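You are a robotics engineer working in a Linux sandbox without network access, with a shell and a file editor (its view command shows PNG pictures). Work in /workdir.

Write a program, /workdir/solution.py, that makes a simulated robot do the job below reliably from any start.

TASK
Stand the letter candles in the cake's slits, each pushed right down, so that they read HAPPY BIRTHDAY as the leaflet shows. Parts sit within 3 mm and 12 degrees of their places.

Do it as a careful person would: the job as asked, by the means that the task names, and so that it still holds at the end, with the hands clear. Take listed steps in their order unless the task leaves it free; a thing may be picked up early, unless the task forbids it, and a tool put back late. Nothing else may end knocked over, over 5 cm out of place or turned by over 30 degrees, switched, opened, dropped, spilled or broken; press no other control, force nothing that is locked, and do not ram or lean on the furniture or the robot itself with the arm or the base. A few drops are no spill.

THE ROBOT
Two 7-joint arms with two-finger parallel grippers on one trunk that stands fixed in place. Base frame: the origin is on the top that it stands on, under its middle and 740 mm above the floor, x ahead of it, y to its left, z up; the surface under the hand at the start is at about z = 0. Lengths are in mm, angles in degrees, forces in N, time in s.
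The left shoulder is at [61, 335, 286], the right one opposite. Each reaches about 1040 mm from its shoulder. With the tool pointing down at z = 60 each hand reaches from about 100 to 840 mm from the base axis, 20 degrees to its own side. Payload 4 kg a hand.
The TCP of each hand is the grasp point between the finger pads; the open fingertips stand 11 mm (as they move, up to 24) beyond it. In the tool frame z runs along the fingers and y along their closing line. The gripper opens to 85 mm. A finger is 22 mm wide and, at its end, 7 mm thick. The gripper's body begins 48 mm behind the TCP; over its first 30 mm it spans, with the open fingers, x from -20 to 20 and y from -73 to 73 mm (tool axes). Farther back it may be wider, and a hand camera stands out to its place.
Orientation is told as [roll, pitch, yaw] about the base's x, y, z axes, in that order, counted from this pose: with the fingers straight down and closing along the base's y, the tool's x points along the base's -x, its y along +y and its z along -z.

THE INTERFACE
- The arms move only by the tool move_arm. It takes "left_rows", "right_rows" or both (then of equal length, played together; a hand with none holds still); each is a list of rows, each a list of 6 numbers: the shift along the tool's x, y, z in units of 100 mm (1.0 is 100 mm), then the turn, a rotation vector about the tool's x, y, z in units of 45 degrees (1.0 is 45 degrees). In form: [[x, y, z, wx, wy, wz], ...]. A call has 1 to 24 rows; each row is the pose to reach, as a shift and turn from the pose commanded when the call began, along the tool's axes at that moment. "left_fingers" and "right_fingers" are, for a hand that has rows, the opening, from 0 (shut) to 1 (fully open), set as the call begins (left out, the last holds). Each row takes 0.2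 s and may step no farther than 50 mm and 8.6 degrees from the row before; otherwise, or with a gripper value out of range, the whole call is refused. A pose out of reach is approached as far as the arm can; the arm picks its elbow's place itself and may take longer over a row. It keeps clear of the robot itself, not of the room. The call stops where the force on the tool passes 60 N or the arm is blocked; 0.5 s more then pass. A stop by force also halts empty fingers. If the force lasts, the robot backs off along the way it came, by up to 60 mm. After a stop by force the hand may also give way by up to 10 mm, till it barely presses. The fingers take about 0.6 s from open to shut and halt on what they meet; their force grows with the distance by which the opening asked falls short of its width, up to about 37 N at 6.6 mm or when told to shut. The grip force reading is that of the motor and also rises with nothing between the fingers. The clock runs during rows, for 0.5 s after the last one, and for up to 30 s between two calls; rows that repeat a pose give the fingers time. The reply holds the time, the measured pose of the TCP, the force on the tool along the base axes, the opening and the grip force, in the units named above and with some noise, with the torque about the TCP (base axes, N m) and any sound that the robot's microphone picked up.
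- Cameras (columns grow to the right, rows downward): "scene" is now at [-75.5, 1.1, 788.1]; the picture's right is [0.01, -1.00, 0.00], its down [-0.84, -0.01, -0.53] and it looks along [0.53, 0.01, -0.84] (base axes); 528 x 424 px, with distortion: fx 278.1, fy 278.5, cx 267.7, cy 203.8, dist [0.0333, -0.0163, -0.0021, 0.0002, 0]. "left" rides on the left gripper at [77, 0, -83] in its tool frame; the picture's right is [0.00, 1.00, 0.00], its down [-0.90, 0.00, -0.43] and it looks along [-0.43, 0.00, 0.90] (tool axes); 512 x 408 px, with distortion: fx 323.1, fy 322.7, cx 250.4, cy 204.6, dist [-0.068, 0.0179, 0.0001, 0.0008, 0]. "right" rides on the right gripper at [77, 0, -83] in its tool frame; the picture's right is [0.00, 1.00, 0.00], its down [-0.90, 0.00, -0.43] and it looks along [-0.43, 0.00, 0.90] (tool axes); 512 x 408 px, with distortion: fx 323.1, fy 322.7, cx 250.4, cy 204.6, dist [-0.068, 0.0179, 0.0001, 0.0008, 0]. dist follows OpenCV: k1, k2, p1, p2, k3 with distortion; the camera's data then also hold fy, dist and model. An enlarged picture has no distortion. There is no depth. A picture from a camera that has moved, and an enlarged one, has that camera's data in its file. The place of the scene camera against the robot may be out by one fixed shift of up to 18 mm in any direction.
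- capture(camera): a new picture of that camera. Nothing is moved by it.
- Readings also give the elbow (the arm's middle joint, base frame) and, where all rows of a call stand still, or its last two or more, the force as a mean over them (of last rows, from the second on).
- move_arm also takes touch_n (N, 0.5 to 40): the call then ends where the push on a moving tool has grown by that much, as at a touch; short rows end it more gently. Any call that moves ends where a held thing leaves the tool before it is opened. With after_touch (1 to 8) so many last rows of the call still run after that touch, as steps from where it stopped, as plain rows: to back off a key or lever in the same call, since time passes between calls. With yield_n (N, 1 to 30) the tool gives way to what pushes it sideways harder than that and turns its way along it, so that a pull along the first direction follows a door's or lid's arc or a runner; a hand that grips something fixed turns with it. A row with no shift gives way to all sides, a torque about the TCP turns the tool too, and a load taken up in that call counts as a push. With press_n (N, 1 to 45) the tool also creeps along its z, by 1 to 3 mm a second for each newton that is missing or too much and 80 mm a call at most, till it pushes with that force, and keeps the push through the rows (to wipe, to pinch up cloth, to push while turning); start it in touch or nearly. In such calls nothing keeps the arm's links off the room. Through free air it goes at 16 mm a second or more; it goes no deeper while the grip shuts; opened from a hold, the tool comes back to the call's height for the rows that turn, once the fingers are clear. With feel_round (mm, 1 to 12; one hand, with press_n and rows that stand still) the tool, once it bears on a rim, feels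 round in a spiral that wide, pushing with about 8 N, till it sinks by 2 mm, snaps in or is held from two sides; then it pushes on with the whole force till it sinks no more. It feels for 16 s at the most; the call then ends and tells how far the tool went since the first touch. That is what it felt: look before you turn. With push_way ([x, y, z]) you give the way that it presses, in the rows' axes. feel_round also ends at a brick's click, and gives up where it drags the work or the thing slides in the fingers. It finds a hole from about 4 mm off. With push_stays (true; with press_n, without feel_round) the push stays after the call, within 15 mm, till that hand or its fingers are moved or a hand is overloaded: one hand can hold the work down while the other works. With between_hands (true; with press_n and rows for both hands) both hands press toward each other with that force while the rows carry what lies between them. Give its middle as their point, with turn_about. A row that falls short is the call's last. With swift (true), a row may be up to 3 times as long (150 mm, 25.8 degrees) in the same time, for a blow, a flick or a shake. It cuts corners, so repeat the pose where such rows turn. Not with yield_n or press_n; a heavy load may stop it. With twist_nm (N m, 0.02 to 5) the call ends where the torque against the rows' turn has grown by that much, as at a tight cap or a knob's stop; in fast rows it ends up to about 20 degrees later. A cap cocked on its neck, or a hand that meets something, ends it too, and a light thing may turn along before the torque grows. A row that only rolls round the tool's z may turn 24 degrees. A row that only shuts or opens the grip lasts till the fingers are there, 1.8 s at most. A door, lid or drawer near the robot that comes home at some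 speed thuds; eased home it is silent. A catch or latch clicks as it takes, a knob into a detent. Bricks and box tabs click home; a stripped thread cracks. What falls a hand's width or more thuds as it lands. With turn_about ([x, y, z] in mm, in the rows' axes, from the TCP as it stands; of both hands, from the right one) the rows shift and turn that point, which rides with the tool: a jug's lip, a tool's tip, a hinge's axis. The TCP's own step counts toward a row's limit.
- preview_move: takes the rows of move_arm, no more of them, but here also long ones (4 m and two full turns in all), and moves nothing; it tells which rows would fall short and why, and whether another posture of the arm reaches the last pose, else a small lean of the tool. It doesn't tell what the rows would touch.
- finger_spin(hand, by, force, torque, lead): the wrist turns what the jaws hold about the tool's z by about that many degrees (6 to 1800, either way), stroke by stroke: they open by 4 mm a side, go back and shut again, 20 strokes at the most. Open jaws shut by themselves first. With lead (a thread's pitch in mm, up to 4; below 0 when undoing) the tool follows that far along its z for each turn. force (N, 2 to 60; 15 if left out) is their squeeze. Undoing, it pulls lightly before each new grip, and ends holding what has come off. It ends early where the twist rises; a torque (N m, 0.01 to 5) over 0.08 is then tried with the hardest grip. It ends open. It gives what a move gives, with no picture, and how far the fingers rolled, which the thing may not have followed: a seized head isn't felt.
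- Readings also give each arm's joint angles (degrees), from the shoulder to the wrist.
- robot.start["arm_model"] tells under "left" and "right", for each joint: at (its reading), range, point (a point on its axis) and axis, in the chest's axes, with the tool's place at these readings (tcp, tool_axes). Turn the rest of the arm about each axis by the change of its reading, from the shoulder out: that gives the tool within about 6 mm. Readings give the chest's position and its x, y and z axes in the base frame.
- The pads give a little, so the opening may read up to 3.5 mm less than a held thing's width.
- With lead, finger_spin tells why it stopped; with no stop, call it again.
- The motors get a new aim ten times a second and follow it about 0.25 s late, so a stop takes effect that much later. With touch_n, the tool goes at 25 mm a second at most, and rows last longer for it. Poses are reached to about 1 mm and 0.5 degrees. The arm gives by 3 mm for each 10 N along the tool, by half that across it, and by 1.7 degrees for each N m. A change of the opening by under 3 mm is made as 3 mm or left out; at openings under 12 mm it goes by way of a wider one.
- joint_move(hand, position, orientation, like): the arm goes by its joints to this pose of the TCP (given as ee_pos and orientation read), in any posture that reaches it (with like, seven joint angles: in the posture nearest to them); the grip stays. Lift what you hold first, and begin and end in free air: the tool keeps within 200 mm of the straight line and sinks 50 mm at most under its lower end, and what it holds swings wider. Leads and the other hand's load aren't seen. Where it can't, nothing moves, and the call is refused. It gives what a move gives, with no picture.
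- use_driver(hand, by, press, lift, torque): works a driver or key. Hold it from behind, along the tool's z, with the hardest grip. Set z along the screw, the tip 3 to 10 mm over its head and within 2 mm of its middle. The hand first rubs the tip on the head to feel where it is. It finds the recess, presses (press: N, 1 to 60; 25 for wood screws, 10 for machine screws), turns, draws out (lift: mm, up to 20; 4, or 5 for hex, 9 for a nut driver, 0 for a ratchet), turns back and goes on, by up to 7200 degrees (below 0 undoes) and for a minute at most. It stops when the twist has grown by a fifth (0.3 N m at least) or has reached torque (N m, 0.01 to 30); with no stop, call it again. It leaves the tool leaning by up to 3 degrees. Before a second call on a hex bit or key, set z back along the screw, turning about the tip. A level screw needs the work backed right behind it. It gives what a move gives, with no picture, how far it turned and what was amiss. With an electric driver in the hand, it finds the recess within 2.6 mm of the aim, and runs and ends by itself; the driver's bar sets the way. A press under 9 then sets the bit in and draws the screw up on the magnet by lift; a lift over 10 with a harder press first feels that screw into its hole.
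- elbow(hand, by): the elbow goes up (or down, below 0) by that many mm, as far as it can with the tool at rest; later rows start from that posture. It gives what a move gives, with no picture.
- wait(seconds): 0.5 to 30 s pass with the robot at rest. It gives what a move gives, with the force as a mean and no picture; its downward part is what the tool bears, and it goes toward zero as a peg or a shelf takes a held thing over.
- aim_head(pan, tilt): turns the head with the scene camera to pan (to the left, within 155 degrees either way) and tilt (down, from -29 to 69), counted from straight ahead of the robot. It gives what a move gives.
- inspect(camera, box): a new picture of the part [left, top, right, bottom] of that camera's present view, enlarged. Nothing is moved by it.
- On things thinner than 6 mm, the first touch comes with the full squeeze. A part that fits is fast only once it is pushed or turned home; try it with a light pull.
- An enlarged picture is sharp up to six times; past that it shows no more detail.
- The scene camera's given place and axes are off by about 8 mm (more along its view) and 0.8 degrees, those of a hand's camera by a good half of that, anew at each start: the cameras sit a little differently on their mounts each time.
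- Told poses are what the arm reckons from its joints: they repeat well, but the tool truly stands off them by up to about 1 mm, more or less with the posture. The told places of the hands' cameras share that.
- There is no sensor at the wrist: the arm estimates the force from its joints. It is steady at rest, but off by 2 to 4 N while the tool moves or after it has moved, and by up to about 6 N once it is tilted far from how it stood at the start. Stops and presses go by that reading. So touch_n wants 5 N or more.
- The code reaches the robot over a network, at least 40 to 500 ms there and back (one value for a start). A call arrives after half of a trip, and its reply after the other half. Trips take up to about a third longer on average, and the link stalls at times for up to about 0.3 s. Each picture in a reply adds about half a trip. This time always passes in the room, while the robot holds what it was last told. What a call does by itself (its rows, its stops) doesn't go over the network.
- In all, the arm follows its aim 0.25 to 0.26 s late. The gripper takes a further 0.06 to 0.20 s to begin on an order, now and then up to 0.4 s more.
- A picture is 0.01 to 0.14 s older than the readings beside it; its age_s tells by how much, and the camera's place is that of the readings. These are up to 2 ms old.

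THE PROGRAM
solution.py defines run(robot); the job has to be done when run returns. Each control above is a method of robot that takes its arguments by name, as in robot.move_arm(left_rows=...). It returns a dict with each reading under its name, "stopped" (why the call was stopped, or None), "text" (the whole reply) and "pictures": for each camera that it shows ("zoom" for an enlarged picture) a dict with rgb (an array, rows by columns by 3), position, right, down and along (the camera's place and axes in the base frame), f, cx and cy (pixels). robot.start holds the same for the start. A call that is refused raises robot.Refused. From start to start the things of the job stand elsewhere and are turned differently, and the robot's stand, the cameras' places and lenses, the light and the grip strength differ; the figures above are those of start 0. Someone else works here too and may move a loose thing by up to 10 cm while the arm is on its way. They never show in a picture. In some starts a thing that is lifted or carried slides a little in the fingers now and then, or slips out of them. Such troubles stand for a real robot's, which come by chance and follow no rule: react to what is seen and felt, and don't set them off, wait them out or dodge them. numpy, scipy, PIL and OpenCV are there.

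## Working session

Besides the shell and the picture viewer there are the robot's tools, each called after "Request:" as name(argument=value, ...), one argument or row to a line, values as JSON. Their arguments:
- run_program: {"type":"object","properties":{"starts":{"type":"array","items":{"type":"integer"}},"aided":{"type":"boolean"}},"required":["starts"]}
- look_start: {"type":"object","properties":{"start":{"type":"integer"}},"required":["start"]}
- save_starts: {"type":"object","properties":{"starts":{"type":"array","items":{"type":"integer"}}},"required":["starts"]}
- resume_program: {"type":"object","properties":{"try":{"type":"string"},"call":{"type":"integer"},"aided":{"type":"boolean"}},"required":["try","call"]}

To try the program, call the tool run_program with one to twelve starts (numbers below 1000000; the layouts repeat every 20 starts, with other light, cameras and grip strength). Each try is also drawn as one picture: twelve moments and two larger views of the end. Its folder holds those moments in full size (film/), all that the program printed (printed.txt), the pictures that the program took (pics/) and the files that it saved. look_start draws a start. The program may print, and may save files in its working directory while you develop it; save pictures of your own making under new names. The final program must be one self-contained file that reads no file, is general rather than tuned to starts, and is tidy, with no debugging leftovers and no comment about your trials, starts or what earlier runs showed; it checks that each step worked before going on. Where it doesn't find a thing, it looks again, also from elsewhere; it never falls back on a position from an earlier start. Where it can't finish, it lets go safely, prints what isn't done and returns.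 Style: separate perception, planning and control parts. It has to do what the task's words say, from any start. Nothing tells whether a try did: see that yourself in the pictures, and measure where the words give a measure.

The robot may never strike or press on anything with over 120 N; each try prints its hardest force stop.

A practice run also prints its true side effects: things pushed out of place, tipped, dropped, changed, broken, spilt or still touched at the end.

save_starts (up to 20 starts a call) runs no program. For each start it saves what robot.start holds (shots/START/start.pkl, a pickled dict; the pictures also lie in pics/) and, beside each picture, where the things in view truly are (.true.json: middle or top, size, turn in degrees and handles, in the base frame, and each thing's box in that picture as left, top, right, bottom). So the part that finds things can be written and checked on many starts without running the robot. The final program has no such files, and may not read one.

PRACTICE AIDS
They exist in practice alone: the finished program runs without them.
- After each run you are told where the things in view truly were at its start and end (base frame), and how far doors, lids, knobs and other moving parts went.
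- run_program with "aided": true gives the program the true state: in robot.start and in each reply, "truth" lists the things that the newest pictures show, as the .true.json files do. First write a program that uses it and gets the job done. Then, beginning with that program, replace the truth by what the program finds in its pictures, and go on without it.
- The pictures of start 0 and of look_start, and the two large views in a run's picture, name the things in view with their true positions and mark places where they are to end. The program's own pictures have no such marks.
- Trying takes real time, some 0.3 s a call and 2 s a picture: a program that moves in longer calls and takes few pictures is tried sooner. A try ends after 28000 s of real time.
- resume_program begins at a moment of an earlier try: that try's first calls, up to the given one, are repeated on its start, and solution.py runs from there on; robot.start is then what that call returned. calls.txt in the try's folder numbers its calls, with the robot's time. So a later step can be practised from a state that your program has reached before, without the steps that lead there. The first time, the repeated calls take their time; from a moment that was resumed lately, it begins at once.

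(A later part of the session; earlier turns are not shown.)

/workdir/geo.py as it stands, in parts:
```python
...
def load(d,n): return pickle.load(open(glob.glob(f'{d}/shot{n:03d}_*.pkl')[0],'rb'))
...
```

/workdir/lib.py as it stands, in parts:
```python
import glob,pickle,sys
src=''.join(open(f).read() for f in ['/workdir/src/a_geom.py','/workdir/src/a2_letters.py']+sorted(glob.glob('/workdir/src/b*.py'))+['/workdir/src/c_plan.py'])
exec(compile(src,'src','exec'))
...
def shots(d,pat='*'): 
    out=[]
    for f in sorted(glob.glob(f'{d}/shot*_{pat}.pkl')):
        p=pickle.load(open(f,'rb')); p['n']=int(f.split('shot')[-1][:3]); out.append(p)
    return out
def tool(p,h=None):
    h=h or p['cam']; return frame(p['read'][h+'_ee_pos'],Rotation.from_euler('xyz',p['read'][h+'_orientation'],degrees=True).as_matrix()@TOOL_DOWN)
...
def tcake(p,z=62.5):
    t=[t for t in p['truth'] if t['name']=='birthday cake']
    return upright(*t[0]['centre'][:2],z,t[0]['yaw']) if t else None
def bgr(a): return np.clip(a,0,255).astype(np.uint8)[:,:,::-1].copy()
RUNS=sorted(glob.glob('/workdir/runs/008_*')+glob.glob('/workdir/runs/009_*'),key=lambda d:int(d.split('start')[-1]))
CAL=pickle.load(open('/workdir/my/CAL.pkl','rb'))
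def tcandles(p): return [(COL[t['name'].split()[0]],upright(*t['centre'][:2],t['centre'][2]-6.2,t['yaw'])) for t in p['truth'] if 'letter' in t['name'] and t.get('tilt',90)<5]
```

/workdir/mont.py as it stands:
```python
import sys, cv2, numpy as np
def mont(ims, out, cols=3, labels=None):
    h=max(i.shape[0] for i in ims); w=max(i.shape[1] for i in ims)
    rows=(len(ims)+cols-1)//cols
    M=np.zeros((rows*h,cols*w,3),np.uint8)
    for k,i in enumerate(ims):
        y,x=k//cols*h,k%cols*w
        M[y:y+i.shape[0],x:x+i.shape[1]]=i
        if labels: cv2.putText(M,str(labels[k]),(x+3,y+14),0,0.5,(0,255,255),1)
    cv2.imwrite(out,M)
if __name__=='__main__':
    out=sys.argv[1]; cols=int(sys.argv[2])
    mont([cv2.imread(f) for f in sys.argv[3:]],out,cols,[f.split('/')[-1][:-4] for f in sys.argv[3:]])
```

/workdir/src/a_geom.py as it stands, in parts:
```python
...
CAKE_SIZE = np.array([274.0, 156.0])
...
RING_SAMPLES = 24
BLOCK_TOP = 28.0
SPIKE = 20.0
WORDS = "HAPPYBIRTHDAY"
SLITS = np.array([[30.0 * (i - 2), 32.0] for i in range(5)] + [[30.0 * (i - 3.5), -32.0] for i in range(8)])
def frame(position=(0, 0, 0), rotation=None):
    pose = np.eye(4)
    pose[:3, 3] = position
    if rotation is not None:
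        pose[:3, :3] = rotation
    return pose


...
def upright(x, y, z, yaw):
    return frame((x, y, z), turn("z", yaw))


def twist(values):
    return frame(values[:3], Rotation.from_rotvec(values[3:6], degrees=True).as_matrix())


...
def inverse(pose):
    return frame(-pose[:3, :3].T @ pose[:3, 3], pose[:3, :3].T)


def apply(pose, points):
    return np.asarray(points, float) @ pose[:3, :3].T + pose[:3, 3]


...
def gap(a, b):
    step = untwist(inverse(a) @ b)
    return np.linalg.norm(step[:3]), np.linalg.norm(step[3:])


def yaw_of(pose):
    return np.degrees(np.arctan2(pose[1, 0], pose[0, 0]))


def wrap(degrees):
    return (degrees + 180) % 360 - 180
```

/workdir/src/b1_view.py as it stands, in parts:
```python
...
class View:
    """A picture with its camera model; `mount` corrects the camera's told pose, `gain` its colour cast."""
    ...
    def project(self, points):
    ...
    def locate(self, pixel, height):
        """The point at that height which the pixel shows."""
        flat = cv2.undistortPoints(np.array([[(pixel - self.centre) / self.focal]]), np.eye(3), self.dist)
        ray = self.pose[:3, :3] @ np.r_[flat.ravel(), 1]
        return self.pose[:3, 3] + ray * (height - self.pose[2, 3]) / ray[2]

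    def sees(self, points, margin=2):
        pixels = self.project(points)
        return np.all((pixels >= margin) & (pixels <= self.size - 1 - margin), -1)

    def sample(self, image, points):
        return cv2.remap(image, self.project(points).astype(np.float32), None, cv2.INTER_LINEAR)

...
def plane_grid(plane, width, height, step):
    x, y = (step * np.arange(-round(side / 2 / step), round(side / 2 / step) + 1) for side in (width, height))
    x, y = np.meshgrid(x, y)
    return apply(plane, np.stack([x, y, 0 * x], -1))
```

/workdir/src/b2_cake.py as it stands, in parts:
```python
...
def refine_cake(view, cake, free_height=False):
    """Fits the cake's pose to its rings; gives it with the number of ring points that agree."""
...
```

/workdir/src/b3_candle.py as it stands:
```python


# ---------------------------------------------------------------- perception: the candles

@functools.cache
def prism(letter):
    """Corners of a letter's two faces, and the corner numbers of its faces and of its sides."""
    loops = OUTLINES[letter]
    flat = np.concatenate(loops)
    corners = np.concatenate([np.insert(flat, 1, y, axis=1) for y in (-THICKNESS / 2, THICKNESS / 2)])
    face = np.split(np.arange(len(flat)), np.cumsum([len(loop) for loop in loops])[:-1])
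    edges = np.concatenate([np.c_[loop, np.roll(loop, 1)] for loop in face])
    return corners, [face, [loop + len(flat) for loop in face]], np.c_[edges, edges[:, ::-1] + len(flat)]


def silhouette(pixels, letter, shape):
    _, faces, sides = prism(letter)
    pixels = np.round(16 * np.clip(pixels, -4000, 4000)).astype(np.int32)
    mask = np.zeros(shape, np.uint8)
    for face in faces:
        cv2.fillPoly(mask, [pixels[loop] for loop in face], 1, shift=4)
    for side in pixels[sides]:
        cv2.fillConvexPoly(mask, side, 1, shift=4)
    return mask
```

```bash
cd /workdir; cat > t7.py <<'E'
from lib import *
rows=pickle.load(open('my/col.pkl','rb'))
names=np.array([r[0] for r in rows]); X=np.array([r[2:] for r in rows])
rgb=X[:,:3]*np.array([160,127,97.])/X[:,3:6]*np.array([.93,1,1])
rgb=X[:,:3]/X[:,3:6]*np.array([143,135,103.])   # neutral mat
ch=rgb/(rgb.sum(1,keepdims=True)+1)
u=(ch[:,0]-ch[:,1])/2**.5; w=(ch[:,0]+ch[:,1]-2*ch[:,2])/6**.5
ims=[]
for sel in (names!='bg',names=='bg'):
    im=np.full((760,760,3),255,np.uint8)
    for a,b,c in zip(u[sel],w[sel],rgb[sel]): cv2.circle(im,(int(300+a*800),int(380-b*800)),1,[int(min(255,x)) for x in c[::-1]],-1)
    for g in np.arange(-.4,.6,.1): cv2.line(im,(int(300+g*800),0),(int(300+g*800),760),(200,200,200)); cv2.line(im,(0,int(380-g*800)),(760,int(380-g*800)),(200,200,200))
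    ims.append(im)
mont(ims,'my/a.png',2)
hsv=cv2.cvtColor(np.float32(rgb[None]),cv2.COLOR_RGB2HSV)[0]
for L in 'HAPYBIRTD':
    h=hsv[names==L]; m=np.median(h[:,0]) if L!='H' else 0; hh=m+wrap(h[:,0]-m)
    print(L,len(h),np.median(rgb[names==L],0),'hue',np.percentile(hh,[2,10,50,90,98]),'sat',np.percentile(h[:,1],[2,10,50,90,98]),'val',np.percentile(h[:,2],[2,10,50,90,98]).round())
h=hsv[names=='bg']; s=(h[:,1]>.3)&(h[:,0]<60)
for nm,ss in (('beech',s&(h[:,2]>110)),('dark',s&(h[:,2]<=110))): print(nm,'hue',np.percentile(h[ss,0],[2,10,50,90,98]),'sat',np.percentile(h[ss,1],[2,10,50,90,98]),'val',np.percentile(h[ss,2],[2,10,50,90,98]).round())
E
python3 t7.py
```

```text
H 1128 [95.15 29.43 22.99] hue [ 0.87  1.82  3.71  8.97 12.36] sat [0.49 0.65 0.75 0.86 0.92] val [ 63.  76.  95. 130. 153.]
A 1596 [109.51  58.27  16.09] hue [23.83 25.24 26.76 28.08 28.87] sat [0.62 0.74 0.85 0.91 0.96] val [ 73.  89. 110. 144. 170.]
P 1320 [125.83 107.79  25.38] hue [44.74 47.56 49.88 51.24 51.9 ] sat [0.65 0.72 0.81 0.96 1.  ] val [ 59.  82. 126. 172. 184.]
Y 1248 [35.81 72.54 28.7 ] hue [ 90.56 102.48 111.19 114.87 116.6 ] sat [0.38 0.49 0.6  0.68 0.76] val [ 38.  53.  73. 103. 121.]
B 636 [37.13 58.16 93.26] hue [214.48 215.29 216.96 220.34 225.75] sat [0.3  0.51 0.65 0.72 0.84] val [ 48.  65.  93. 139. 166.]
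I 672 [61.63 40.79 83.25] hue [266.59 269.28 272.37 279.79 285.23] sat [0.33 0.44 0.52 0.59 0.66] val [ 44.  56.  83. 123. 133.]
R 720 [123.2   74.48  90.49] hue [333.71 335.27 339.15 345.23 354.2 ] sat [0.33 0.36 0.39 0.44 0.53] val [ 63.  93. 123. 167. 177.]
T 660 [ 42.76 112.43 107.53] hue [169.65 172.62 176.05 178.04 179.26] sat [0.46 0.55 0.61 0.67 0.74] val [ 49.  66. 112. 126. 141.]
D 636 [117.53 117.94 111.01] hue [ 32.57  39.66  60.61 100.46 139.46] sat [0.02 0.03 0.05 0.12 0.17] val [ 63.  78. 118. 174. 183.]
beech hue [30.92 32.08 33.97 36.15 48.15] sat [0.34 0.37 0.41 0.44 0.72] val [111. 113. 126. 147. 159.]
dark hue [12.99 17.5  24.76 33.42 37.04] sat [0.31 0.34 0.42 0.52 0.76] val [ 33.  41.  60.  98. 108.]
```

View /workdir/my/a.png

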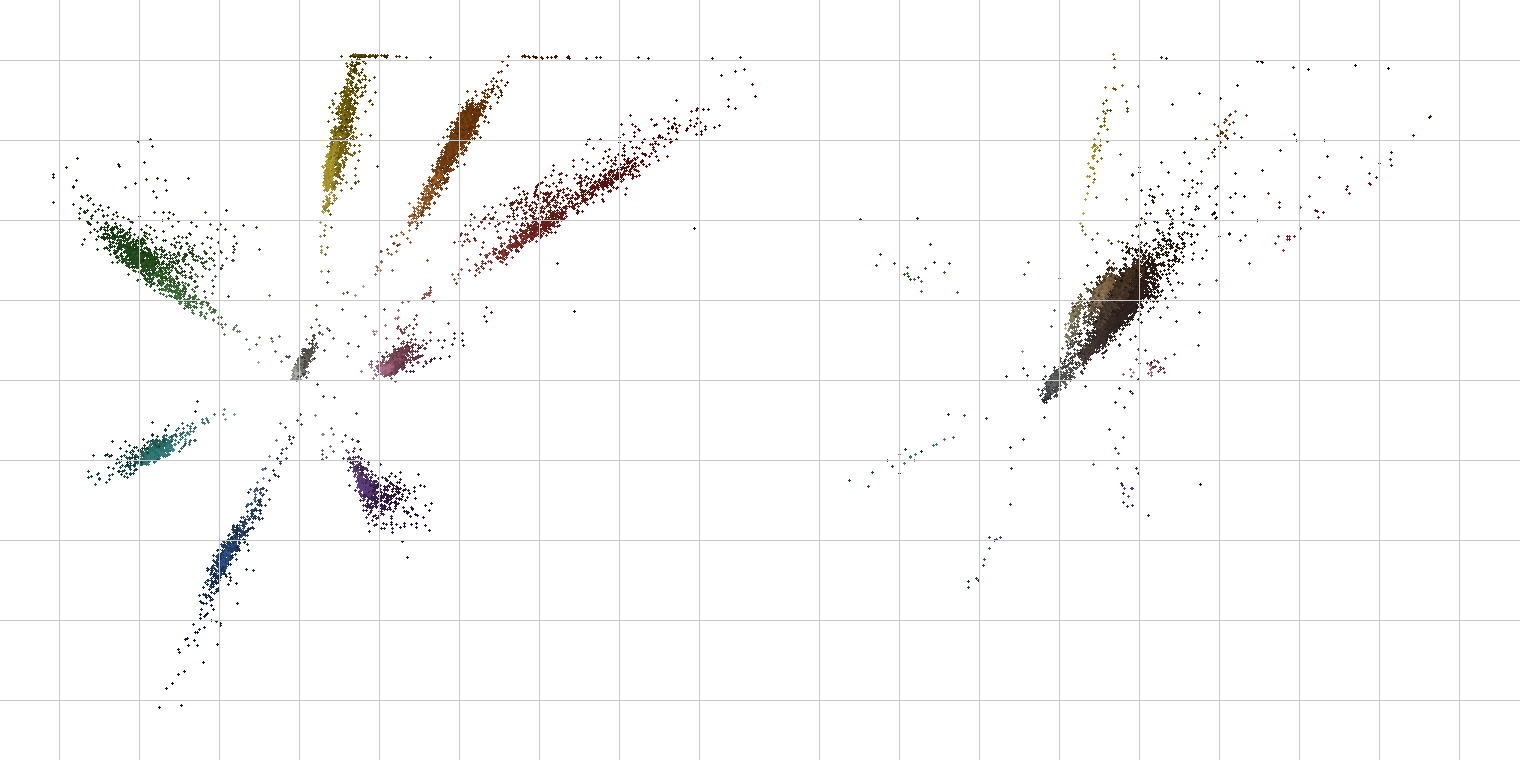

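```bash
cd /workdir; cat >> src/a2_letters.py <<'E'

# Wax colours: hue and its leeway in degrees, least and most saturation, least brightness.
COLOURS = {
    "H": (3, 12, 0.47, 1.1, 40), "A": (27, 8, 0.62, 1.1, 55), "P": (50, 10, 0.55, 1.1, 45),
    "Y": (110, 35, 0.28, 1.1, 28), "T": (175, 22, 0.30, 1.1, 35), "B": (218, 20, 0.40, 1.1, 35),
    "I": (275, 30, 0.26, 1.1, 32), "R": (338, 19, 0.24, 0.58, 52), "D": (0, 360, -0.1, 0.19, 58),
}
WOOD = (27, 20, 0.22, 0.62, 25)
CREAM = np.array([143.0, 135.0, 103.0])
E
cat >> src/b2_cake.py <<'E'


def colour_gain(views, cakes):
    """Channel gains that bring the cream border to its true colour."""
    flat = plane_grid(np.eye(4), *(CAKE_SIZE - 4), 1.0)
    border = flat[np.any(np.abs(flat[..., :2]) > CAKE_SIZE / 2 - 8, -1)][None]
    colours = np.concatenate([view.sample(view.rgb, apply(cake, border))[view.sees(apply(cake, border))]
                              for view, cake in zip(views, cakes)])
    return CREAM / np.median(colours[colours[:, 1] > np.median(colours[:, 1]) * 0.95], 0)
E
cat >> src/b3_candle.py <<'E'


def membership(rgb, colour):
    """How surely each pixel has that colour, from 0 to 1."""
    hue, leeway, palest, fullest, darkest = colour
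    h, s, v = cv2.split(cv2.cvtColor(np.float32(rgb), cv2.COLOR_RGB2HSV))
    margins = [(leeway - np.abs(wrap(h - hue))) / 5, (s - palest) / 0.1, (fullest - s) / 0.1, (v - darkest) / 16]
    return np.clip(0.5 + np.min(margins, 0), 0, 1)


def wax(rgb, letter):
    """How surely each pixel is that letter's wax. Grey is a weak sign of white wax: the table has it too."""
    sure = membership(rgb, COLOURS[letter])
    if letter == "D":
        sure *= np.clip(0.62 + (rgb.max(-1) - 135) / 50, 0.62, 1) * np.clip(1 - 12 * (rgb[..., 2] / (rgb[..., 0] + 1) - 1), 0.6, 1)
    return sure


class Patch:
    """The surroundings of one candle in a view, at three pixels to the millimetre."""

    def __init__(self, view, letter, pose, radius):
        self.view, self.letter = view, letter
        middle = apply(pose, (0, 0, 16))
        self.scale = 3 * apply(inverse(view.pose), middle)[2] / view.focal[0]
        size = 6 * radius
        self.corner = view.project(middle) - size / 2 / self.scale
        warp = np.c_[np.eye(2), -self.corner] * self.scale
        smooth = cv2.GaussianBlur(view.rgb, (0, 0), max(0.5, 0.6 / self.scale))
        self.wax = wax(cv2.warpAffine(smooth, warp, (size, size)), letter)
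        self.evidence = np.float32(2 * self.wax - 1)

    def mask(self, pose):
        pixels = self.view.project(apply(pose, prism(self.letter)[0]))
        return silhouette((pixels - self.corner) * self.scale, self.letter, self.wax.shape)

    def score(self, pose):
        mask = self.mask(pose)
        return cv2.mean(self.evidence, mask)[0] * cv2.countNonZero(mask)

    def overlap(self, pose):
        """Shared area over joint area, of the outline and of the wax close to it."""
        mask = self.mask(pose)
        near = cv2.dilate(mask, np.ones((19, 19), np.uint8)) * np.clip(self.evidence * 3, 0, 1) ** 4
        return float(np.sum(mask * (self.wax > 0.5)) / max(np.sum(np.maximum(mask, near)), 1))


def climb(score, pose, moves, steps=(2, 1, 0.5, 0.25)):
    """Pattern search from a pose along the given twists (in its own axes) and their pairs."""
    moves = np.array(moves, float)
    pairs = [a + sign * b for a, b in itertools.combinations(moves, 2) for sign in (1, -1)]
    best = score(pose)
    for step in steps:
        tries = [twist(sign * step * move) for move in [*moves, *pairs] for sign in (1, -1)]
        for _ in range(12):
            before = best
            for change in tries:
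                value = score(pose @ change)
                if value > best:
                    best, pose = value, pose @ change
            if best == before:
                break
    return best, pose


ON_A_TOP = [(1, 0, 0, 0, 0, 0), (0, 1, 0, 0, 0, 0), (0, 0, 0, 0, 0, 4)]


def fit_standing(view, letter, guess, span):
    """A standing candle's pose within `span` of a guess, and how well its outline fits."""
    patch = Patch(view, letter, guess, 24 + span)
    shifts = np.arange(-span, span + 1, 3)
    start = max((guess @ frame((x, y, 0)) for x in shifts for y in shifts), key=patch.score)
    pose = climb(patch.score, start, ON_A_TOP)[1]
    return pose, patch.overlap(pose)


def wax_spots(view, letter, height):
    """Candle-sized spots of a letter's colour: their places at that height, and the share of wood round them."""
    rgb = cv2.GaussianBlur(view.rgb, (0, 0), 0.8)
    spots = cv2.morphologyEx(np.uint8(wax(rgb, letter) > 0.7), cv2.MORPH_CLOSE, np.ones((3, 3), np.uint8))
    wood = membership(rgb, WOOD)
    angles = np.linspace(0, 2 * np.pi, 24, endpoint=False)
    _, _, stats, middles = cv2.connectedComponentsWithStats(spots)
    for (_, _, width, tall, area), pixel in zip(stats[1:], middles[1:]):
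        if area < 20:
            continue
        place = view.locate(pixel, height)
        size = apply(inverse(view.pose), place)[2] / view.focal[0]
        if 50 < area * size ** 2 < 900 and 0 < max(width, tall) * size < 50:
            around = place + 23 * np.c_[np.cos(angles), np.sin(angles), 0 * angles]
            yield place, float(view.sample(wood, around[None]).mean())


@dataclass(eq=False)
class Candle:
    letter: str
    pose: np.ndarray
    quality: float


def find_standing(view, letters):
    """The candles of those letters that stand in a wooden block."""
    found = []
    for letter in letters:
        for place, wood in wax_spots(view, letter, BLOCK_TOP + 20):
            if wood < 0.4:
                continue
            guesses = [upright(*place[:2], BLOCK_TOP, yaw) for yaw in range(0, 360, 30)]
            patch = Patch(view, letter, guesses[0], 32)
            rough = sorted((climb(patch.score, guess, ON_A_TOP[:2], (2, 1)) for guess in guesses), key=lambda fit: -fit[0])
            pose = max((climb(patch.score, fit[1], ON_A_TOP) for fit in rough[:4]), key=lambda fit: fit[0])[1]
            found.append(Candle(letter, pose, patch.overlap(pose)))
    return found
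E
sed -i 's/^BLOCK_TOP = 28.0/BLOCK_TOP = 27.8/' src/a_geom.py
cat >> lib.py <<'E'
import os
GAIN=pickle.load(open('/workdir/my/GAIN.pkl','rb')) if os.path.exists('/workdir/my/GAIN.pkl') else {}
def view(d,p): return View(p,CAL[d][p['cam']],GAIN[d][p['cam']])
E
cat > t8.py <<'E'
from lib import *
import time
for d in RUNS:
    GAIN[d]={}
    for cam in ('scene','left','right'):
        P=[p for p in shots(d,'cake')+shots(d,'cal') if p['cam']==cam]; V=[View(p,CAL[d][cam]) for p in P]
        GAIN[d][cam]=colour_gain(V,[refine_cake(v,tcake(p))[0] for v,p in zip(V,P)])
pickle.dump(GAIN,open('my/GAIN.pkl','wb'))
for d in RUNS:
    t0=time.time(); P=shots(d,'zoom'); T=[]
    for p in P+shots(d,'A?')+shots(d,'B?'):
        for L,c in tcandles(p):
            if c[2,3]<40 and all(gap(c,u[1])[0]>10 for u in T): T.append((L,c))
    F=[c for p in P for c in find_standing(view(d,p),COLOURS)]
    good=[];bad=[];seen=set()
    for c in F:
        m=[(i,u) for i,(L,u) in enumerate(T) if L==c.letter and gap(u,c.pose)[0]<12]
        if m:
            seen.add(m[0][0]); e=inverse(m[0][1])@c.pose; y=wrap(yaw_of(e))
            if c.letter in 'HAYIT': y=wrap(2*y)/2
            good.append((c.letter,c.quality,np.linalg.norm(e[:2,3]),abs(y)))
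        else: bad.append(f"{c.letter}{c.quality:.2f}@{c.pose[0,3]:.0f},{c.pose[1,3]:.0f}")
    print(d[-7:],len(T),'missed',[T[i][0] for i in range(len(T)) if i not in seen],'minq %s %.2f'%min(good,key=lambda g:g[1])[:2],'maxerr %.1f'%max(g[2] for g in good),'yaw',[(g[0],round(g[3])) for g in good if g[3]>8],'false',bad,round(time.time()-t0,1))
E
python3 t8.py
```

```text
_start2 13 missed [] minq T 0.68 maxerr 1.9 yaw [('B', 12), ('R', 9)] false ['P0.38@338,85', 'P0.23@223,-172', 'P0.35@231,-143', 'D0.66@540,73', 'P0.26@226,-172'] 1.9
_start3 13 missed [] minq B 0.86 maxerr 2.6 yaw [('B', 11)] false ['P0.62@223,-122', 'P0.46@155,3', 'P0.46@146,-26', 'P0.48@471,-357', 'T0.65@386,-610', 'T0.61@364,-627', 'T0.39@259,-644', 'B0.36@478,-391', 'R0.43@481,-333'] 2.0
_start4 13 missed [] minq D 0.85 maxerr 1.8 yaw [('B', 11)] false ['P0.40@456,143', 'P0.40@573,-406', 'T0.55@471,-670', 'T0.56@357,-690', 'R0.43@584,-384'] 1.8
_start5 13 missed [] minq Y 0.46 maxerr 7.7 yaw [('B', 12), ('Y', 61), ('P', 159)] false ['P0.63@277,189', 'P0.67@163,161', 'P0.41@182,-62', 'P0.50@162,19', 'P0.44@147,83', 'P0.49@472,-355', 'T0.59@366,-626', 'T0.29@260,-640', 'B0.35@479,-389', 'R0.45@481,-331'] 2.2
_start6 13 missed [] minq A 0.85 maxerr 2.2 yaw [('B', 11)] false ['P0.58@409,-126', 'P0.26@261,-25', 'Y0.27@298,-283', 'T0.58@464,-634', 'T0.72@357,-639'] 1.7
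_start7 13 missed [] minq D 0.84 maxerr 1.5 yaw [('B', 9)] false ['P0.39@376,146', 'P0.40@386,146', 'P0.50@381,-143', 'P0.37@227,-43', 'P0.58@228,0', 'P0.46@522,-404', 'T0.58@423,-674', 'B0.34@528,-438', 'R0.40@533,-381'] 2.1
start28 13 missed [] minq R 0.27 maxerr 11.3 yaw [('A', 56), ('R', 118)] false ['P0.46@188,-206', 'P0.46@185,-196', 'P0.38@170,-146', 'P0.46@154,-95', 'P0.64@153,56', 'P0.51@130,-12', 'P0.50@116,35', 'P0.42@475,-455', 'P0.45@188,-205', 'P0.40@180,-185', 'B0.32@487,-494', 'R0.34@482,-431'] 2.3
start29 13 missed [] minq D 0.76 maxerr 0.9 yaw [('B', 9)] false ['P0.46@523,-454', 'B0.31@535,-493', 'R0.36@527,-428'] 1.4
start30 13 missed [] minq P 0.68 maxerr 11.5 yaw [('P', 120)] false ['P0.54@167,65', 'P0.56@131,60', 'P0.42@472,-455', 'P0.30@128,-180', 'B0.33@482,-493', 'R0.33@476,-429'] 1.8
start31 13 missed [] minq P 0.80 maxerr 3.0 yaw [('B', 12), ('P', 105), ('B', 9)] false ['P0.56@375,30', 'P0.63@324,32', 'P0.66@386,31', 'P0.65@374,30', 'P0.69@333,32', 'P0.34@223,-226', 'P0.34@224,-204', 'P0.24@224,-157', 'P0.46@228,-111', 'P0.46@522,-506', 'P0.37@224,-204', 'P0.25@224,-157', 'B0.34@528,-540', 'R0.44@532,-484'] 2.6
start32 13 missed [] minq T 0.74 maxerr 3.6 yaw [('B', 9)] false ['P0.47@523,-406', 'T0.36@307,-688', 'B0.33@537,-446', 'R0.43@535,-384'] 1.6
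start33 13 missed [] minq H 0.85 maxerr 1.7 yaw [('B', 10)] false ['P0.62@192,149', 'P0.50@187,7', 'P0.32@187,-81', 'P0.34@187,-105', 'P0.48@474,-356', 'T0.66@390,-609', 'T0.61@368,-627', 'B0.35@479,-388', 'R0.45@483,-331'] 2.0
start34 13 missed [] minq R 0.59 maxerr 8.8 yaw [('B', 9), ('A', 53), ('P', 99), ('R', 111)] false ['P0.74@385,43', 'P0.72@268,1', 'P0.63@212,-19', 'P0.48@160,-160', 'P0.44@133,-87'] 1.9
start36 13 missed [] minq I 0.73 maxerr 1.6 yaw [('B', 10)] false ['P0.61@282,151', 'P0.62@429,-132', 'P0.48@277,-32', 'T0.57@472,-634', 'T0.75@357,-639'] 2.0
```

```bash
cd /workdir; python3 - <<'E'
s=open('/workdir/src/b3_candle.py').read()
a=s.index("def wax_spots")
s=s[:a]+'''def wax_spots(view, letter, height):
    """Places, at that height, of the candle-sized spots of a letter's colour."""
    sure = wax(cv2.GaussianBlur(view.rgb, (0, 0), 0.8), letter)
    spots = cv2.morphologyEx(np.uint8(sure > 0.7), cv2.MORPH_CLOSE, np.ones((3, 3), np.uint8))
    _, _, stats, middles = cv2.connectedComponentsWithStats(spots)
    for (_, _, width, tall, area), pixel in zip(stats[1:], middles[1:]):
        place = view.locate(pixel, height)
        size = apply(inverse(view.pose), place)[2] / view.focal[0]
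        if size > 0 and 40 < area * size ** 2 < 1000 and max(width, tall) * size < 55:
            yield place


def within(pose, size, points):
    """Whether points lie over the rectangle of that size round a pose."""
    return np.all(np.abs(apply(inverse(pose), points)[..., :2]) < np.asarray(size) / 2, -1)


def find_blocks(view, cake):
    """Poses of the wooden blocks: wood-coloured rectangles of the right size with other colours round them."""
    step, area = 4.0, upright(330, 0, BLOCK_TOP, 0)
    wood = membership(cv2.GaussianBlur(view.rgb, (0, 0), 0.7), WOOD)
    template = np.float32(within(np.eye(4), BLOCK_SIZE + 6, plane_grid(np.eye(4), *(BLOCK_SIZE + 70), step)))
    peaks = []
    for yaw in range(0, 180, 4):
        grid = plane_grid(area @ upright(0, 0, 0, yaw), 1500, 1500, step)
        top = view.sample(wood, grid) * ~within(cake, BOARD_SIZE, grid) + 0.01 * view.sample(view.rgb[..., 1] / 255, grid)
        likeness = cv2.matchTemplate(np.float32(top), template, cv2.TM_CCOEFF_NORMED)
        rows, columns = np.nonzero((likeness > 0.5) & (likeness == cv2.dilate(likeness, np.ones((31, 31)))))
        peaks += [(likeness[i, j], upright(*grid[i + len(template) // 2, j + template.shape[1] // 2], yaw))
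                  for i, j in zip(rows, columns)]
    blocks = []
    for _, pose in sorted(peaks, key=lambda peak: -peak[0]):
        if 80 < pose[0, 3] < 560 and all(gap(pose, block)[0] > 130 for block in blocks):
            blocks.append(pose)
    return blocks[:3]


@dataclass(eq=False)
class Candle:
    letter: str
    pose: np.ndarray
    quality: float


def find_standing(view, block):
    """The candles that stand in a block, each with the way it faces."""
    found = []
    for letter in COLOURS:
        for place in wax_spots(view, letter, BLOCK_TOP + 20):
            if within(block, BLOCK_SIZE - 10, place):
                guesses = [upright(*place[:2], BLOCK_TOP, yaw_of(block) + way) for way in (0, 180)]
                patch = Patch(view, letter, guesses[0], 32)
                fits = [climb(patch.score, guess, ON_A_TOP[:2]) for guess in guesses]
                pose = max(fits, key=lambda fit: fit[0])[1]
                found.append(Candle(letter, pose, patch.overlap(pose)))
    candles = []
    for candle in sorted(found, key=lambda candle: -candle.quality):
        if candle.quality > 0.5 and all(gap(candle.pose, other.pose)[0] > 25 for other in candles):
            candles.append(candle)
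    return candles
'''
open('/workdir/src/b3_candle.py','w').write(s)
s=open('/workdir/src/a_geom.py').read()
s=s.replace("SPIKE = 20.0\n","BLOCK_SIZE = np.array([190.0, 140.0])\nBOARD_SIZE = np.array([320.0, 200.0])\nSPIKE = 20.0\n")
open('/workdir/src/a_geom.py','w').write(s)
E
cat > t8.py <<'E'
from lib import *
import time
ims=[];lab=[]
for d in RUNS:
    t0=time.time(); P=shots(d,'zoom'); T=[]
    for p in P+shots(d,'A?')+shots(d,'B?'):
        for L,c in tcandles(p):
            if c[2,3]<40 and all(gap(c,u[1])[0]>10 for u in T): T.append((L,c))
    p=shots(d,'zoomfull')[0]; B=find_blocks(view(d,p),tcake(p)); F=[]
    for b in B:
        V=[view(d,p) for p in shots(d,'block')+P]; g=plane_grid(b,170,120,10)
        v=max(V,key=lambda v:v.sees(g).mean()); f=find_standing(v,b); F+=f
        if d[-2:] in ('t2','34','31'):
            for c in f:
                pa=Patch(v,c.letter,c.pose,26); im=cv2.cvtColor(np.uint8(pa.wax*255),cv2.COLOR_GRAY2BGR)
                cv2.drawContours(im,cv2.findContours(pa.mask(c.pose),cv2.RETR_LIST,cv2.CHAIN_APPROX_NONE)[0],-1,(0,0,255)); ims.append(im[20:-20,20:-20]); lab.append(f"{c.letter} {c.quality:.2f}")
    good=[];bad=[];seen=set()
    for c in F:
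        m=[(i,u) for i,(L,u) in enumerate(T) if L==c.letter and gap(u,c.pose)[0]<12]
        if m:
            seen.add(m[0][0]); e=inverse(m[0][1])@c.pose; y=wrap(yaw_of(e))
            if c.letter in 'HAYIT': y=wrap(2*y)/2
            good.append((c.letter,c.quality,np.linalg.norm(e[:2,3]),abs(y)))
        else: bad.append(f"{c.letter}{c.quality:.2f}@{c.pose[0,3]:.0f},{c.pose[1,3]:.0f}")
    print(d[-7:],[(int(b[0,3]),int(b[1,3])) for b in B],'missed',[T[i][0] for i in range(len(T)) if i not in seen],'minq %s %.2f'%min(good,key=lambda g:g[1])[:2],'maxerr %.1f'%max(g[2] for g in good),'yaw',round(max(g[3] for g in good)),'false',bad,round(time.time()-t0,1))
mont(ims,'my/a.png',13,lab)
E
python3 t8.py
```

```text
_start2 [(329, 229), (332, -392), (275, 630)] missed [] minq D 0.77 maxerr 1.9 yaw 2 false [] 1.2
_start3 [(238, 325), (229, -292), (522, -628)] missed [] minq B 0.85 maxerr 2.9 yaw 1 false [] 1.2
_start4 [(343, 275), (331, -332), (133, -176)] missed [] minq D 0.85 maxerr 2.2 yaw 2 false [] 1.1
_start5 [(245, 327), (228, -277), (522, -624)] missed [] minq P 0.67 maxerr 5.9 yaw 179 false [] 1.1
_start6 [(329, 320), (337, -304), (264, -614)] missed [] minq D 0.80 maxerr 6.2 yaw 180 false [] 1.0
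_start7 [(287, 273), (271, -306), (312, 679)] missed [] minq D 0.83 maxerr 1.8 yaw 1 false [] 1.1
start28 [(245, 227), (227, -379), (530, -723)] missed [] minq D 0.73 maxerr 1.5 yaw 2 false [] 1.1
start29 [(273, 223), (290, -357), (310, 636)] missed [] minq D 0.76 maxerr 0.9 yaw 1 false [] 1.1
start30 [(229, 211), (230, -375), (169, 856)] missed [] minq D 0.76 maxerr 1.2 yaw 1 false [] 1.2
start31 [(295, 174), (274, -452), (111, -168)] missed [] minq D 0.77 maxerr 2.1 yaw 2 false [] 1.2
start32 [(295, 290), (284, -345), (112, -448)] missed [] minq D 0.83 maxerr 3.2 yaw 2 false ['D0.85@152,-471'] 1.2
start33 [(243, 320), (219, -285), (526, -628)] missed [] minq B 0.83 maxerr 2.2 yaw 2 false [] 1.3
start34 [(322, 207), (320, -379), (309, 632)] missed [] minq D 0.77 maxerr 1.8 yaw 2 false [] 1.3
start36 [(329, 313), (339, -274), (267, -615)] missed [] minq Y 0.89 maxerr 1.6 yaw 1 false ['T0.70@357,-640'] 1.2
```

View /workdir/my/a.png

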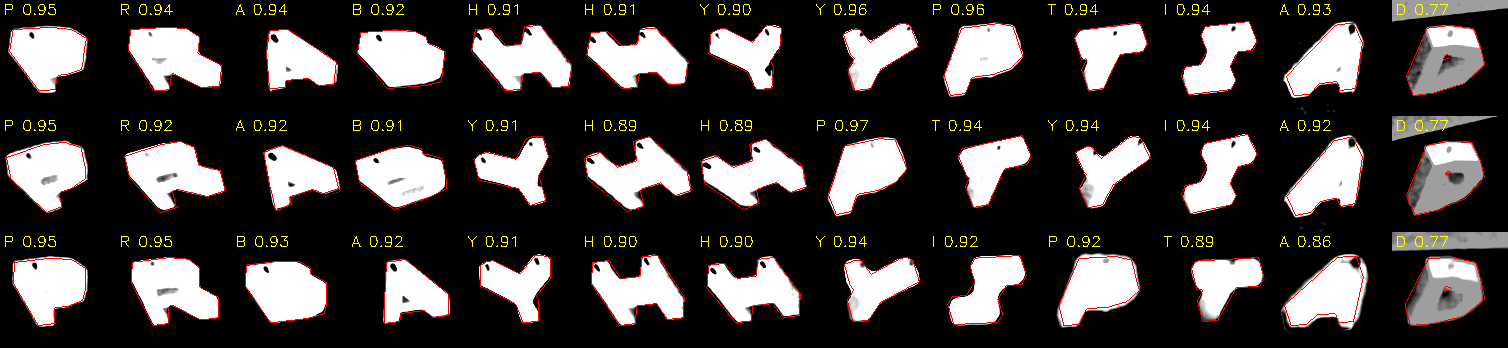

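```bash
cd /workdir; cat > t9.py <<'E'
from lib import *
import lib
exec(src.replace("blocks.append(pose)","blocks.append(pose); print(round(_,2),end=' ')"))
ims=[]
for d in RUNS:
    p=shots(d,'zoomfull')[0]; B=find_blocks(view(d,p),tcake(p)); print(d[-7:])
    if d[-2:] in ('t5','t6'):
        for b in B[:2]:
            V=[view(d,p) for p in shots(d,'block')+shots(d,'zoom')]; g=plane_grid(b,170,120,10)
            v=max(V,key=lambda v:v.sees(g).mean()); im=bgr(v.rgb)
            for c in find_standing(v,b):
                m=silhouette(v.project(apply(c.pose,prism(c.letter)[0])),c.letter,v.rgb.shape[:2]); cv2.drawContours(im,cv2.findContours(m,cv2.RETR_LIST,cv2.CHAIN_APPROX_NONE)[0],-1,(255,255,0)); print(c.letter,round(c.quality,2),round(yaw_of(c.pose)),end='; ')
            print(); ims.append(im)
mont(ims,'my/a.png',2)
E
python3 t9.py
```

```text
0.86 0.86 0.59 0.57 0.57 0.55 _start2
0.87 0.85 0.81 _start3
0.86 0.85 0.6 0.58 0.52 0.5 _start4
0.86 0.85 0.82 _start5
P 0.94 -92; A 0.94 88; R 0.93 -92; Y 0.89 88; H 0.86 88; H 0.85 88; B 0.81 88; 
T 0.96 100; I 0.94 100; Y 0.94 100; D 0.93 -80; A 0.89 100; P 0.67 100; 
0.87 0.85 0.69 0.59 0.57 0.53 _start6
P 0.94 -100; A 0.94 80; R 0.9 -100; H 0.87 80; Y 0.86 80; H 0.85 80; B 0.82 80; 
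P 0.95 -84; Y 0.95 96; I 0.94 96; T 0.94 96; A 0.92 96; D 0.8 -84; 
0.88 0.86 0.56 0.52 0.51 _start7
0.87 0.78 0.69 0.6 start28
0.88 0.85 0.59 0.55 0.52 0.52 start29
0.88 0.79 0.7 0.69 0.56 start30
0.87 0.76 0.55 0.54 start31
0.86 0.85 0.51 0.51 start32
0.89 0.86 0.81 start33
0.87 0.84 0.61 0.56 start34
0.86 0.85 0.68 0.64 0.58 0.57 start36
```

View /workdir/my/a.png

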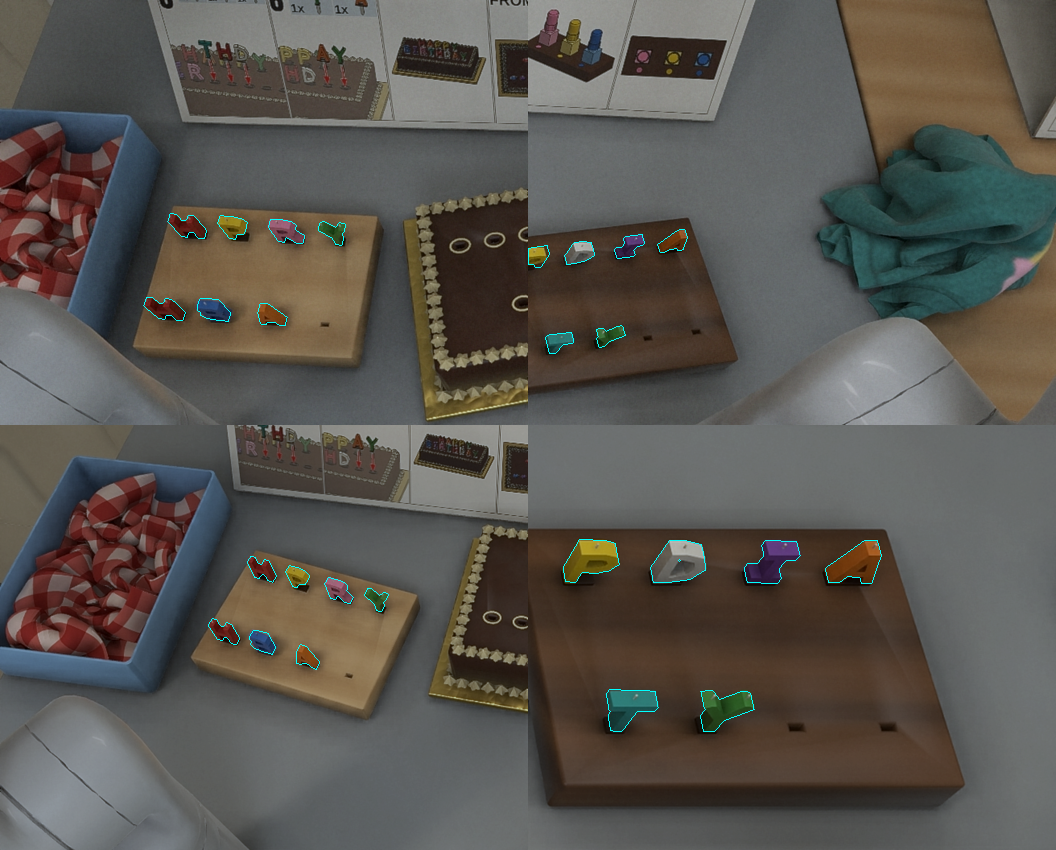

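```bash
cd /workdir; cat > t10.py <<'E'
from lib import *
from collections import defaultdict
for tag in ('block','zoom'):
    R=defaultdict(list)
    for d in RUNS:
        for p in shots(d,tag):
            v=view(d,p)
            for L,c in tcandles(p):
                if L in 'PBRD' and v.sees(apply(c,prism(L)[0]),8).all():
                    pa=Patch(v,L,c,32); s=[max(climb(pa.score,c@upright(x,0,0,w),ON_A_TOP[:2])[0] for x in (-2,2)) for w in (0,180)]
                    R[L].append((s[0]-s[1])/s[0])
    for L in R: print(tag,L,np.round(np.sort(R[L]),2))
for tag in 'ABF':
    R=defaultdict(list)
    for d in RUNS:
        for p in shots(d,tag+'?'):
            v=view(d,p); L=p['tag'][1]; T=tool(p)
            cs=[c for l,c in tcandles(p) if l==L]
            if not cs: continue
            c=min(cs,key=lambda c:np.linalg.norm(c[:2,3]-T[:2,3])); c[2,3]=BLOCK_TOP if tag!='F' else 63.6
            if tag=='F':
                ck,n=refine_cake(v,tcake(p) if tcake(p) is not None else tcake(shots(d,'end')[0])); 
                k=np.linalg.norm(SLITS-apply(inverse(ck),c[:3,3])[:2],axis=1).argmin()
                if n<15: continue
                c=ck@frame((*SLITS[k],1.1))
            g=c@upright(*np.random.uniform(-3,3,2),0,np.random.uniform(-3,3))
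            f,q=fit_standing(v,L,g,6); e=inverse(c)@f; s=np.sign(apply(inverse(c),v.pose[:3,3])[0])
            R[L].append((s*e[0,3],s*e[1,3],wrap(yaw_of(e)),q))
    for L in R: a=np.array(R[L]); print(tag,L,len(a),'mean',a.mean(0),'sd',a.std(0),'maxabs',np.abs(a[:,:3]).max(0),'minq',a[:,3].min().round(2))
E
python3 t10.py
```

```text
block P [0.25 0.27 0.27 0.28 0.28 0.28 0.29 0.29 0.29 0.3  0.3  0.3  0.31 0.31 0.31 0.31]
block D [0.29 0.35 0.43 0.47 0.52 0.54]
block R [0.14 0.14 0.14 0.14 0.14 0.14 0.15 0.15 0.15 0.15]
block B [0.03 0.06 0.07 0.07 0.07 0.07 0.08 0.08 0.08 0.09]
zoom P [0.21 0.21 0.21 0.22 0.22 0.22 0.23 0.23 0.23 0.23 0.23 0.23 0.24 0.24 0.24 0.24 0.24 0.24 0.25 0.25 0.25 0.25 0.25 0.26 0.26 0.26 0.26 0.26 0.26 0.26 0.27 0.27 0.27
 0.27 0.27]
zoom R [0.09 0.1  0.1  0.1  0.11 0.11 0.11 0.11 0.11 0.11 0.11 0.12 0.12 0.12 0.13]
zoom B [-0.02 -0.02 -0.01 -0.   -0.    0.01  0.01  0.02  0.02  0.02  0.02  0.03  0.03  0.03]
zoom D [0.28 0.28 0.29 0.3  0.33 0.33 0.33 0.39 0.4  0.44 0.44 0.46 0.47 0.51 0.51 0.61]
A H 28 mean [ 0.12  0.09 -0.06  0.88] sd [0.79 0.67 0.66 0.03] maxabs [2.01 1.76 1.45] minq 0.84
A A 28 mean [0.87 0.03 0.64 0.89] sd [0.72 0.91 2.48 0.03] maxabs [2.39 2.51 5.43] minq 0.82
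A P 28 mean [0.56 0.04 1.29 0.88] sd [0.63 0.52 3.93 0.06] maxabs [2.07 1.07 8.7 ] minq 0.77
A Y 28 mean [ 0.65 -0.04  0.39  0.92] sd [0.8  0.67 1.15 0.02] maxabs [1.95 1.5  2.84] minq 0.87
A I 14 mean [ 0.04 -0.07  0.5   0.94] sd [0.8  0.54 1.5  0.01] maxabs [1.38 0.96 3.65] minq 0.91
A R 14 mean [-0.18  0.05  0.02  0.92] sd [0.84 0.43 0.57 0.08] maxabs [2.62 1.22 1.09] minq 0.74
A B 14 mean [-0.54 -0.06 -0.2   0.78] sd [1.58 0.82 0.81 0.09] maxabs [3.8  1.71 2.46] minq 0.63
A D 14 mean [ 0.14 -0.05  0.39  0.98] sd [0.75 0.64 0.85 0.01] maxabs [1.43 1.28 1.83] minq 0.97
A T 14 mean [ 0.58 -0.05  0.03  0.96] sd [0.61 0.55 0.68 0.01] maxabs [1.45 1.5  1.47] minq 0.95
B H 28 mean [ 2.55 -0.1   0.48  0.69] sd [3.42 0.75 1.67 0.26] maxabs [14.15  1.88  8.12] minq 0.01
B A 28 mean [ 0.63 -0.19 -0.05  0.91] sd [1.68 0.72 1.5  0.11] maxabs [6.05 2.21 3.01] minq 0.47
B P 28 mean [ 1.36 -0.16 -0.22  0.84] sd [2.03 0.51 1.02 0.12] maxabs [9.73 1.17 2.99] minq 0.39
B Y 28 mean [ 2.63 -0.35 -0.47  0.72] sd [4.5  0.66 2.43 0.23] maxabs [17.6   1.64  9.82] minq 0.16
B I 14 mean [ 2.7  -0.17 -0.49  0.85] sd [3.45 0.55 1.01 0.12] maxabs [9.18 1.44 2.06] minq 0.64
B R 14 mean [ 0.22 -0.02 -0.24  0.9 ] sd [1.24 0.52 1.   0.05] maxabs [3.88 0.95 2.3 ] minq 0.76
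B B 14 mean [1.13 0.01 0.52 0.62] sd [3.22 0.82 3.59 0.18] maxabs [6.9  1.75 8.87] minq 0.19
B D 14 mean [ 2.72 -0.32 -0.41  0.78] sd [3.24 0.56 1.17 0.14] maxabs [10.29  1.67  2.5 ] minq 0.55
B T 14 mean [ 3.56 -0.38  0.1   0.62] sd [3.88 0.51 1.15 0.25] maxabs [12.56  1.83  3.21] minq 0.2
F H 25 mean [6.17 0.05 1.43 0.67] sd [ 9.87  0.9  10.11  0.25] maxabs [41.32  4.12 49.3 ] minq 0.0
F A 27 mean [0.46 0.02 0.27 0.88] sd [2.09 0.23 1.41 0.12] maxabs [7.48 0.41 4.38] minq 0.46
F P 26 mean [ 0.95  0.03 -0.22  0.81] sd [1.6  0.23 0.83 0.11] maxabs [5.03 0.44 2.48] minq 0.46
F Y 24 mean [1.5  0.06 0.38 0.8 ] sd [2.87 0.33 1.54 0.15] maxabs [13.92  1.03  7.13] minq 0.37
F I 13 mean [2.24 0.19 0.01 0.81] sd [4.18 0.13 1.12 0.12] maxabs [7.41 0.43 2.06] minq 0.65
F R 14 mean [ 0.54  0.14 -0.37  0.93] sd [1.24 0.2  0.93 0.06] maxabs [4.34 0.58 2.56] minq 0.76
F D 14 mean [ 1.87 -0.16  6.64  0.77] sd [ 3.27  0.69 23.13  0.13] maxabs [ 8.86  2.49 89.94] minq 0.56
F T 14 mean [ 3.95 -0.12  0.94  0.61] sd [4.9  0.32 2.34 0.25] maxabs [12.87  0.64  7.38] minq 0.23
F B 3 mean [-2.49  0.06 -2.23  0.74] sd [3.08 0.29 2.54 0.13] maxabs [5.82 0.47 5.83] minq 0.55
```

```bash
cd /workdir; cat > t11.py <<'E'
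from lib import *
ims=[];lab=[]
for tag in 'AB':
  rows=[]
  for d in RUNS:
    for p in shots(d,tag+'?'):
        v=view(d,p); L=p['tag'][1]; T=tool(p)
        cs=[c for l,c in tcandles(p) if l==L]
        if not cs: continue
        c=min(cs,key=lambda c:np.linalg.norm(c[:2,3]-T[:2,3])); c[2,3]=BLOCK_TOP
        f,q=fit_standing(v,L,c,6); pa=Patch(v,L,c,30)
        warp=np.c_[np.eye(2),-pa.corner]*pa.scale; im=bgr(1.3*cv2.warpAffine(v.rgb,warp,(180,180)))
        cv2.drawContours(im,cv2.findContours(pa.mask(f),cv2.RETR_LIST,cv2.CHAIN_APPROX_NONE)[0],-1,(255,255,0))
        lean=np.degrees(np.arcsin(T[2,0]))
        rows.append((q,np.vstack([im[:,35:-35],cv2.cvtColor(np.uint8(pa.wax*255),cv2.COLOR_GRAY2BGR)[:,35:-35]]),f"{d[-2:]}{L} {q:.2f} {lean:.0f}"))
  rows.sort(key=lambda r:r[0])
  for r in rows[:28:2]: ims.append(r[1]); lab.append(r[2])
mont(ims,'my/a.png',14,lab)
E
python3 t11.py
```

```text
(no output)
```

View /workdir/my/a.png

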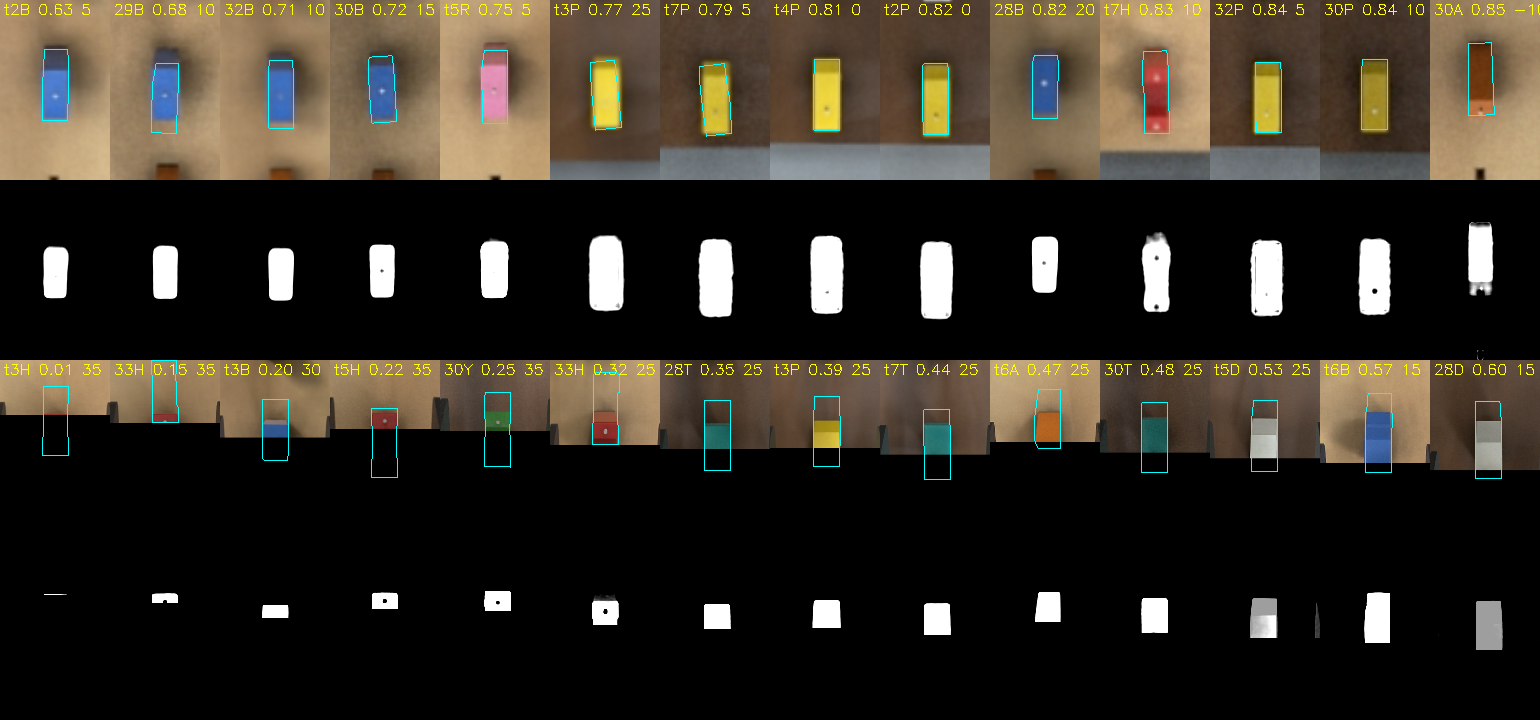

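```bash
cd /workdir; cat > t12.py <<'E'
from lib import *
ims=[];lab=[]
for d in (RUNS[1],RUNS[0]):
    for p in shots(d,'C?'):
        v=view(d,p); L=p['tag'][1]; T=tool(p)
        t=min([t for t in p['truth'] if 'letter' in t['name']],key=lambda t:np.linalg.norm(t['centre']-T[:3,3]))
        c=upright(*t['centre'][:2],t['centre'][2]-6.2,t['yaw'])
        im=bgr(1.5*v.rgb); m=silhouette(v.project(apply(c,prism(L)[0])),L,v.rgb.shape[:2])
        cv2.drawContours(im,cv2.findContours(m,cv2.RETR_LIST,cv2.CHAIN_APPROX_NONE)[0],-1,(255,255,0))
        cv2.circle(im,v.project(apply(c,(0,0,-20))).astype(int),2,(0,255,255),-1)
        x=int(v.project(c[:3,3])[0]); ims.append(im[:,x-60:x+60]); lab.append(f"{L} {np.degrees(np.arcsin(-T[2,0])):.0f}")
mont(ims,'my/a.png',13,lab)
E
python3 t12.py
```

```text
(no output)
```

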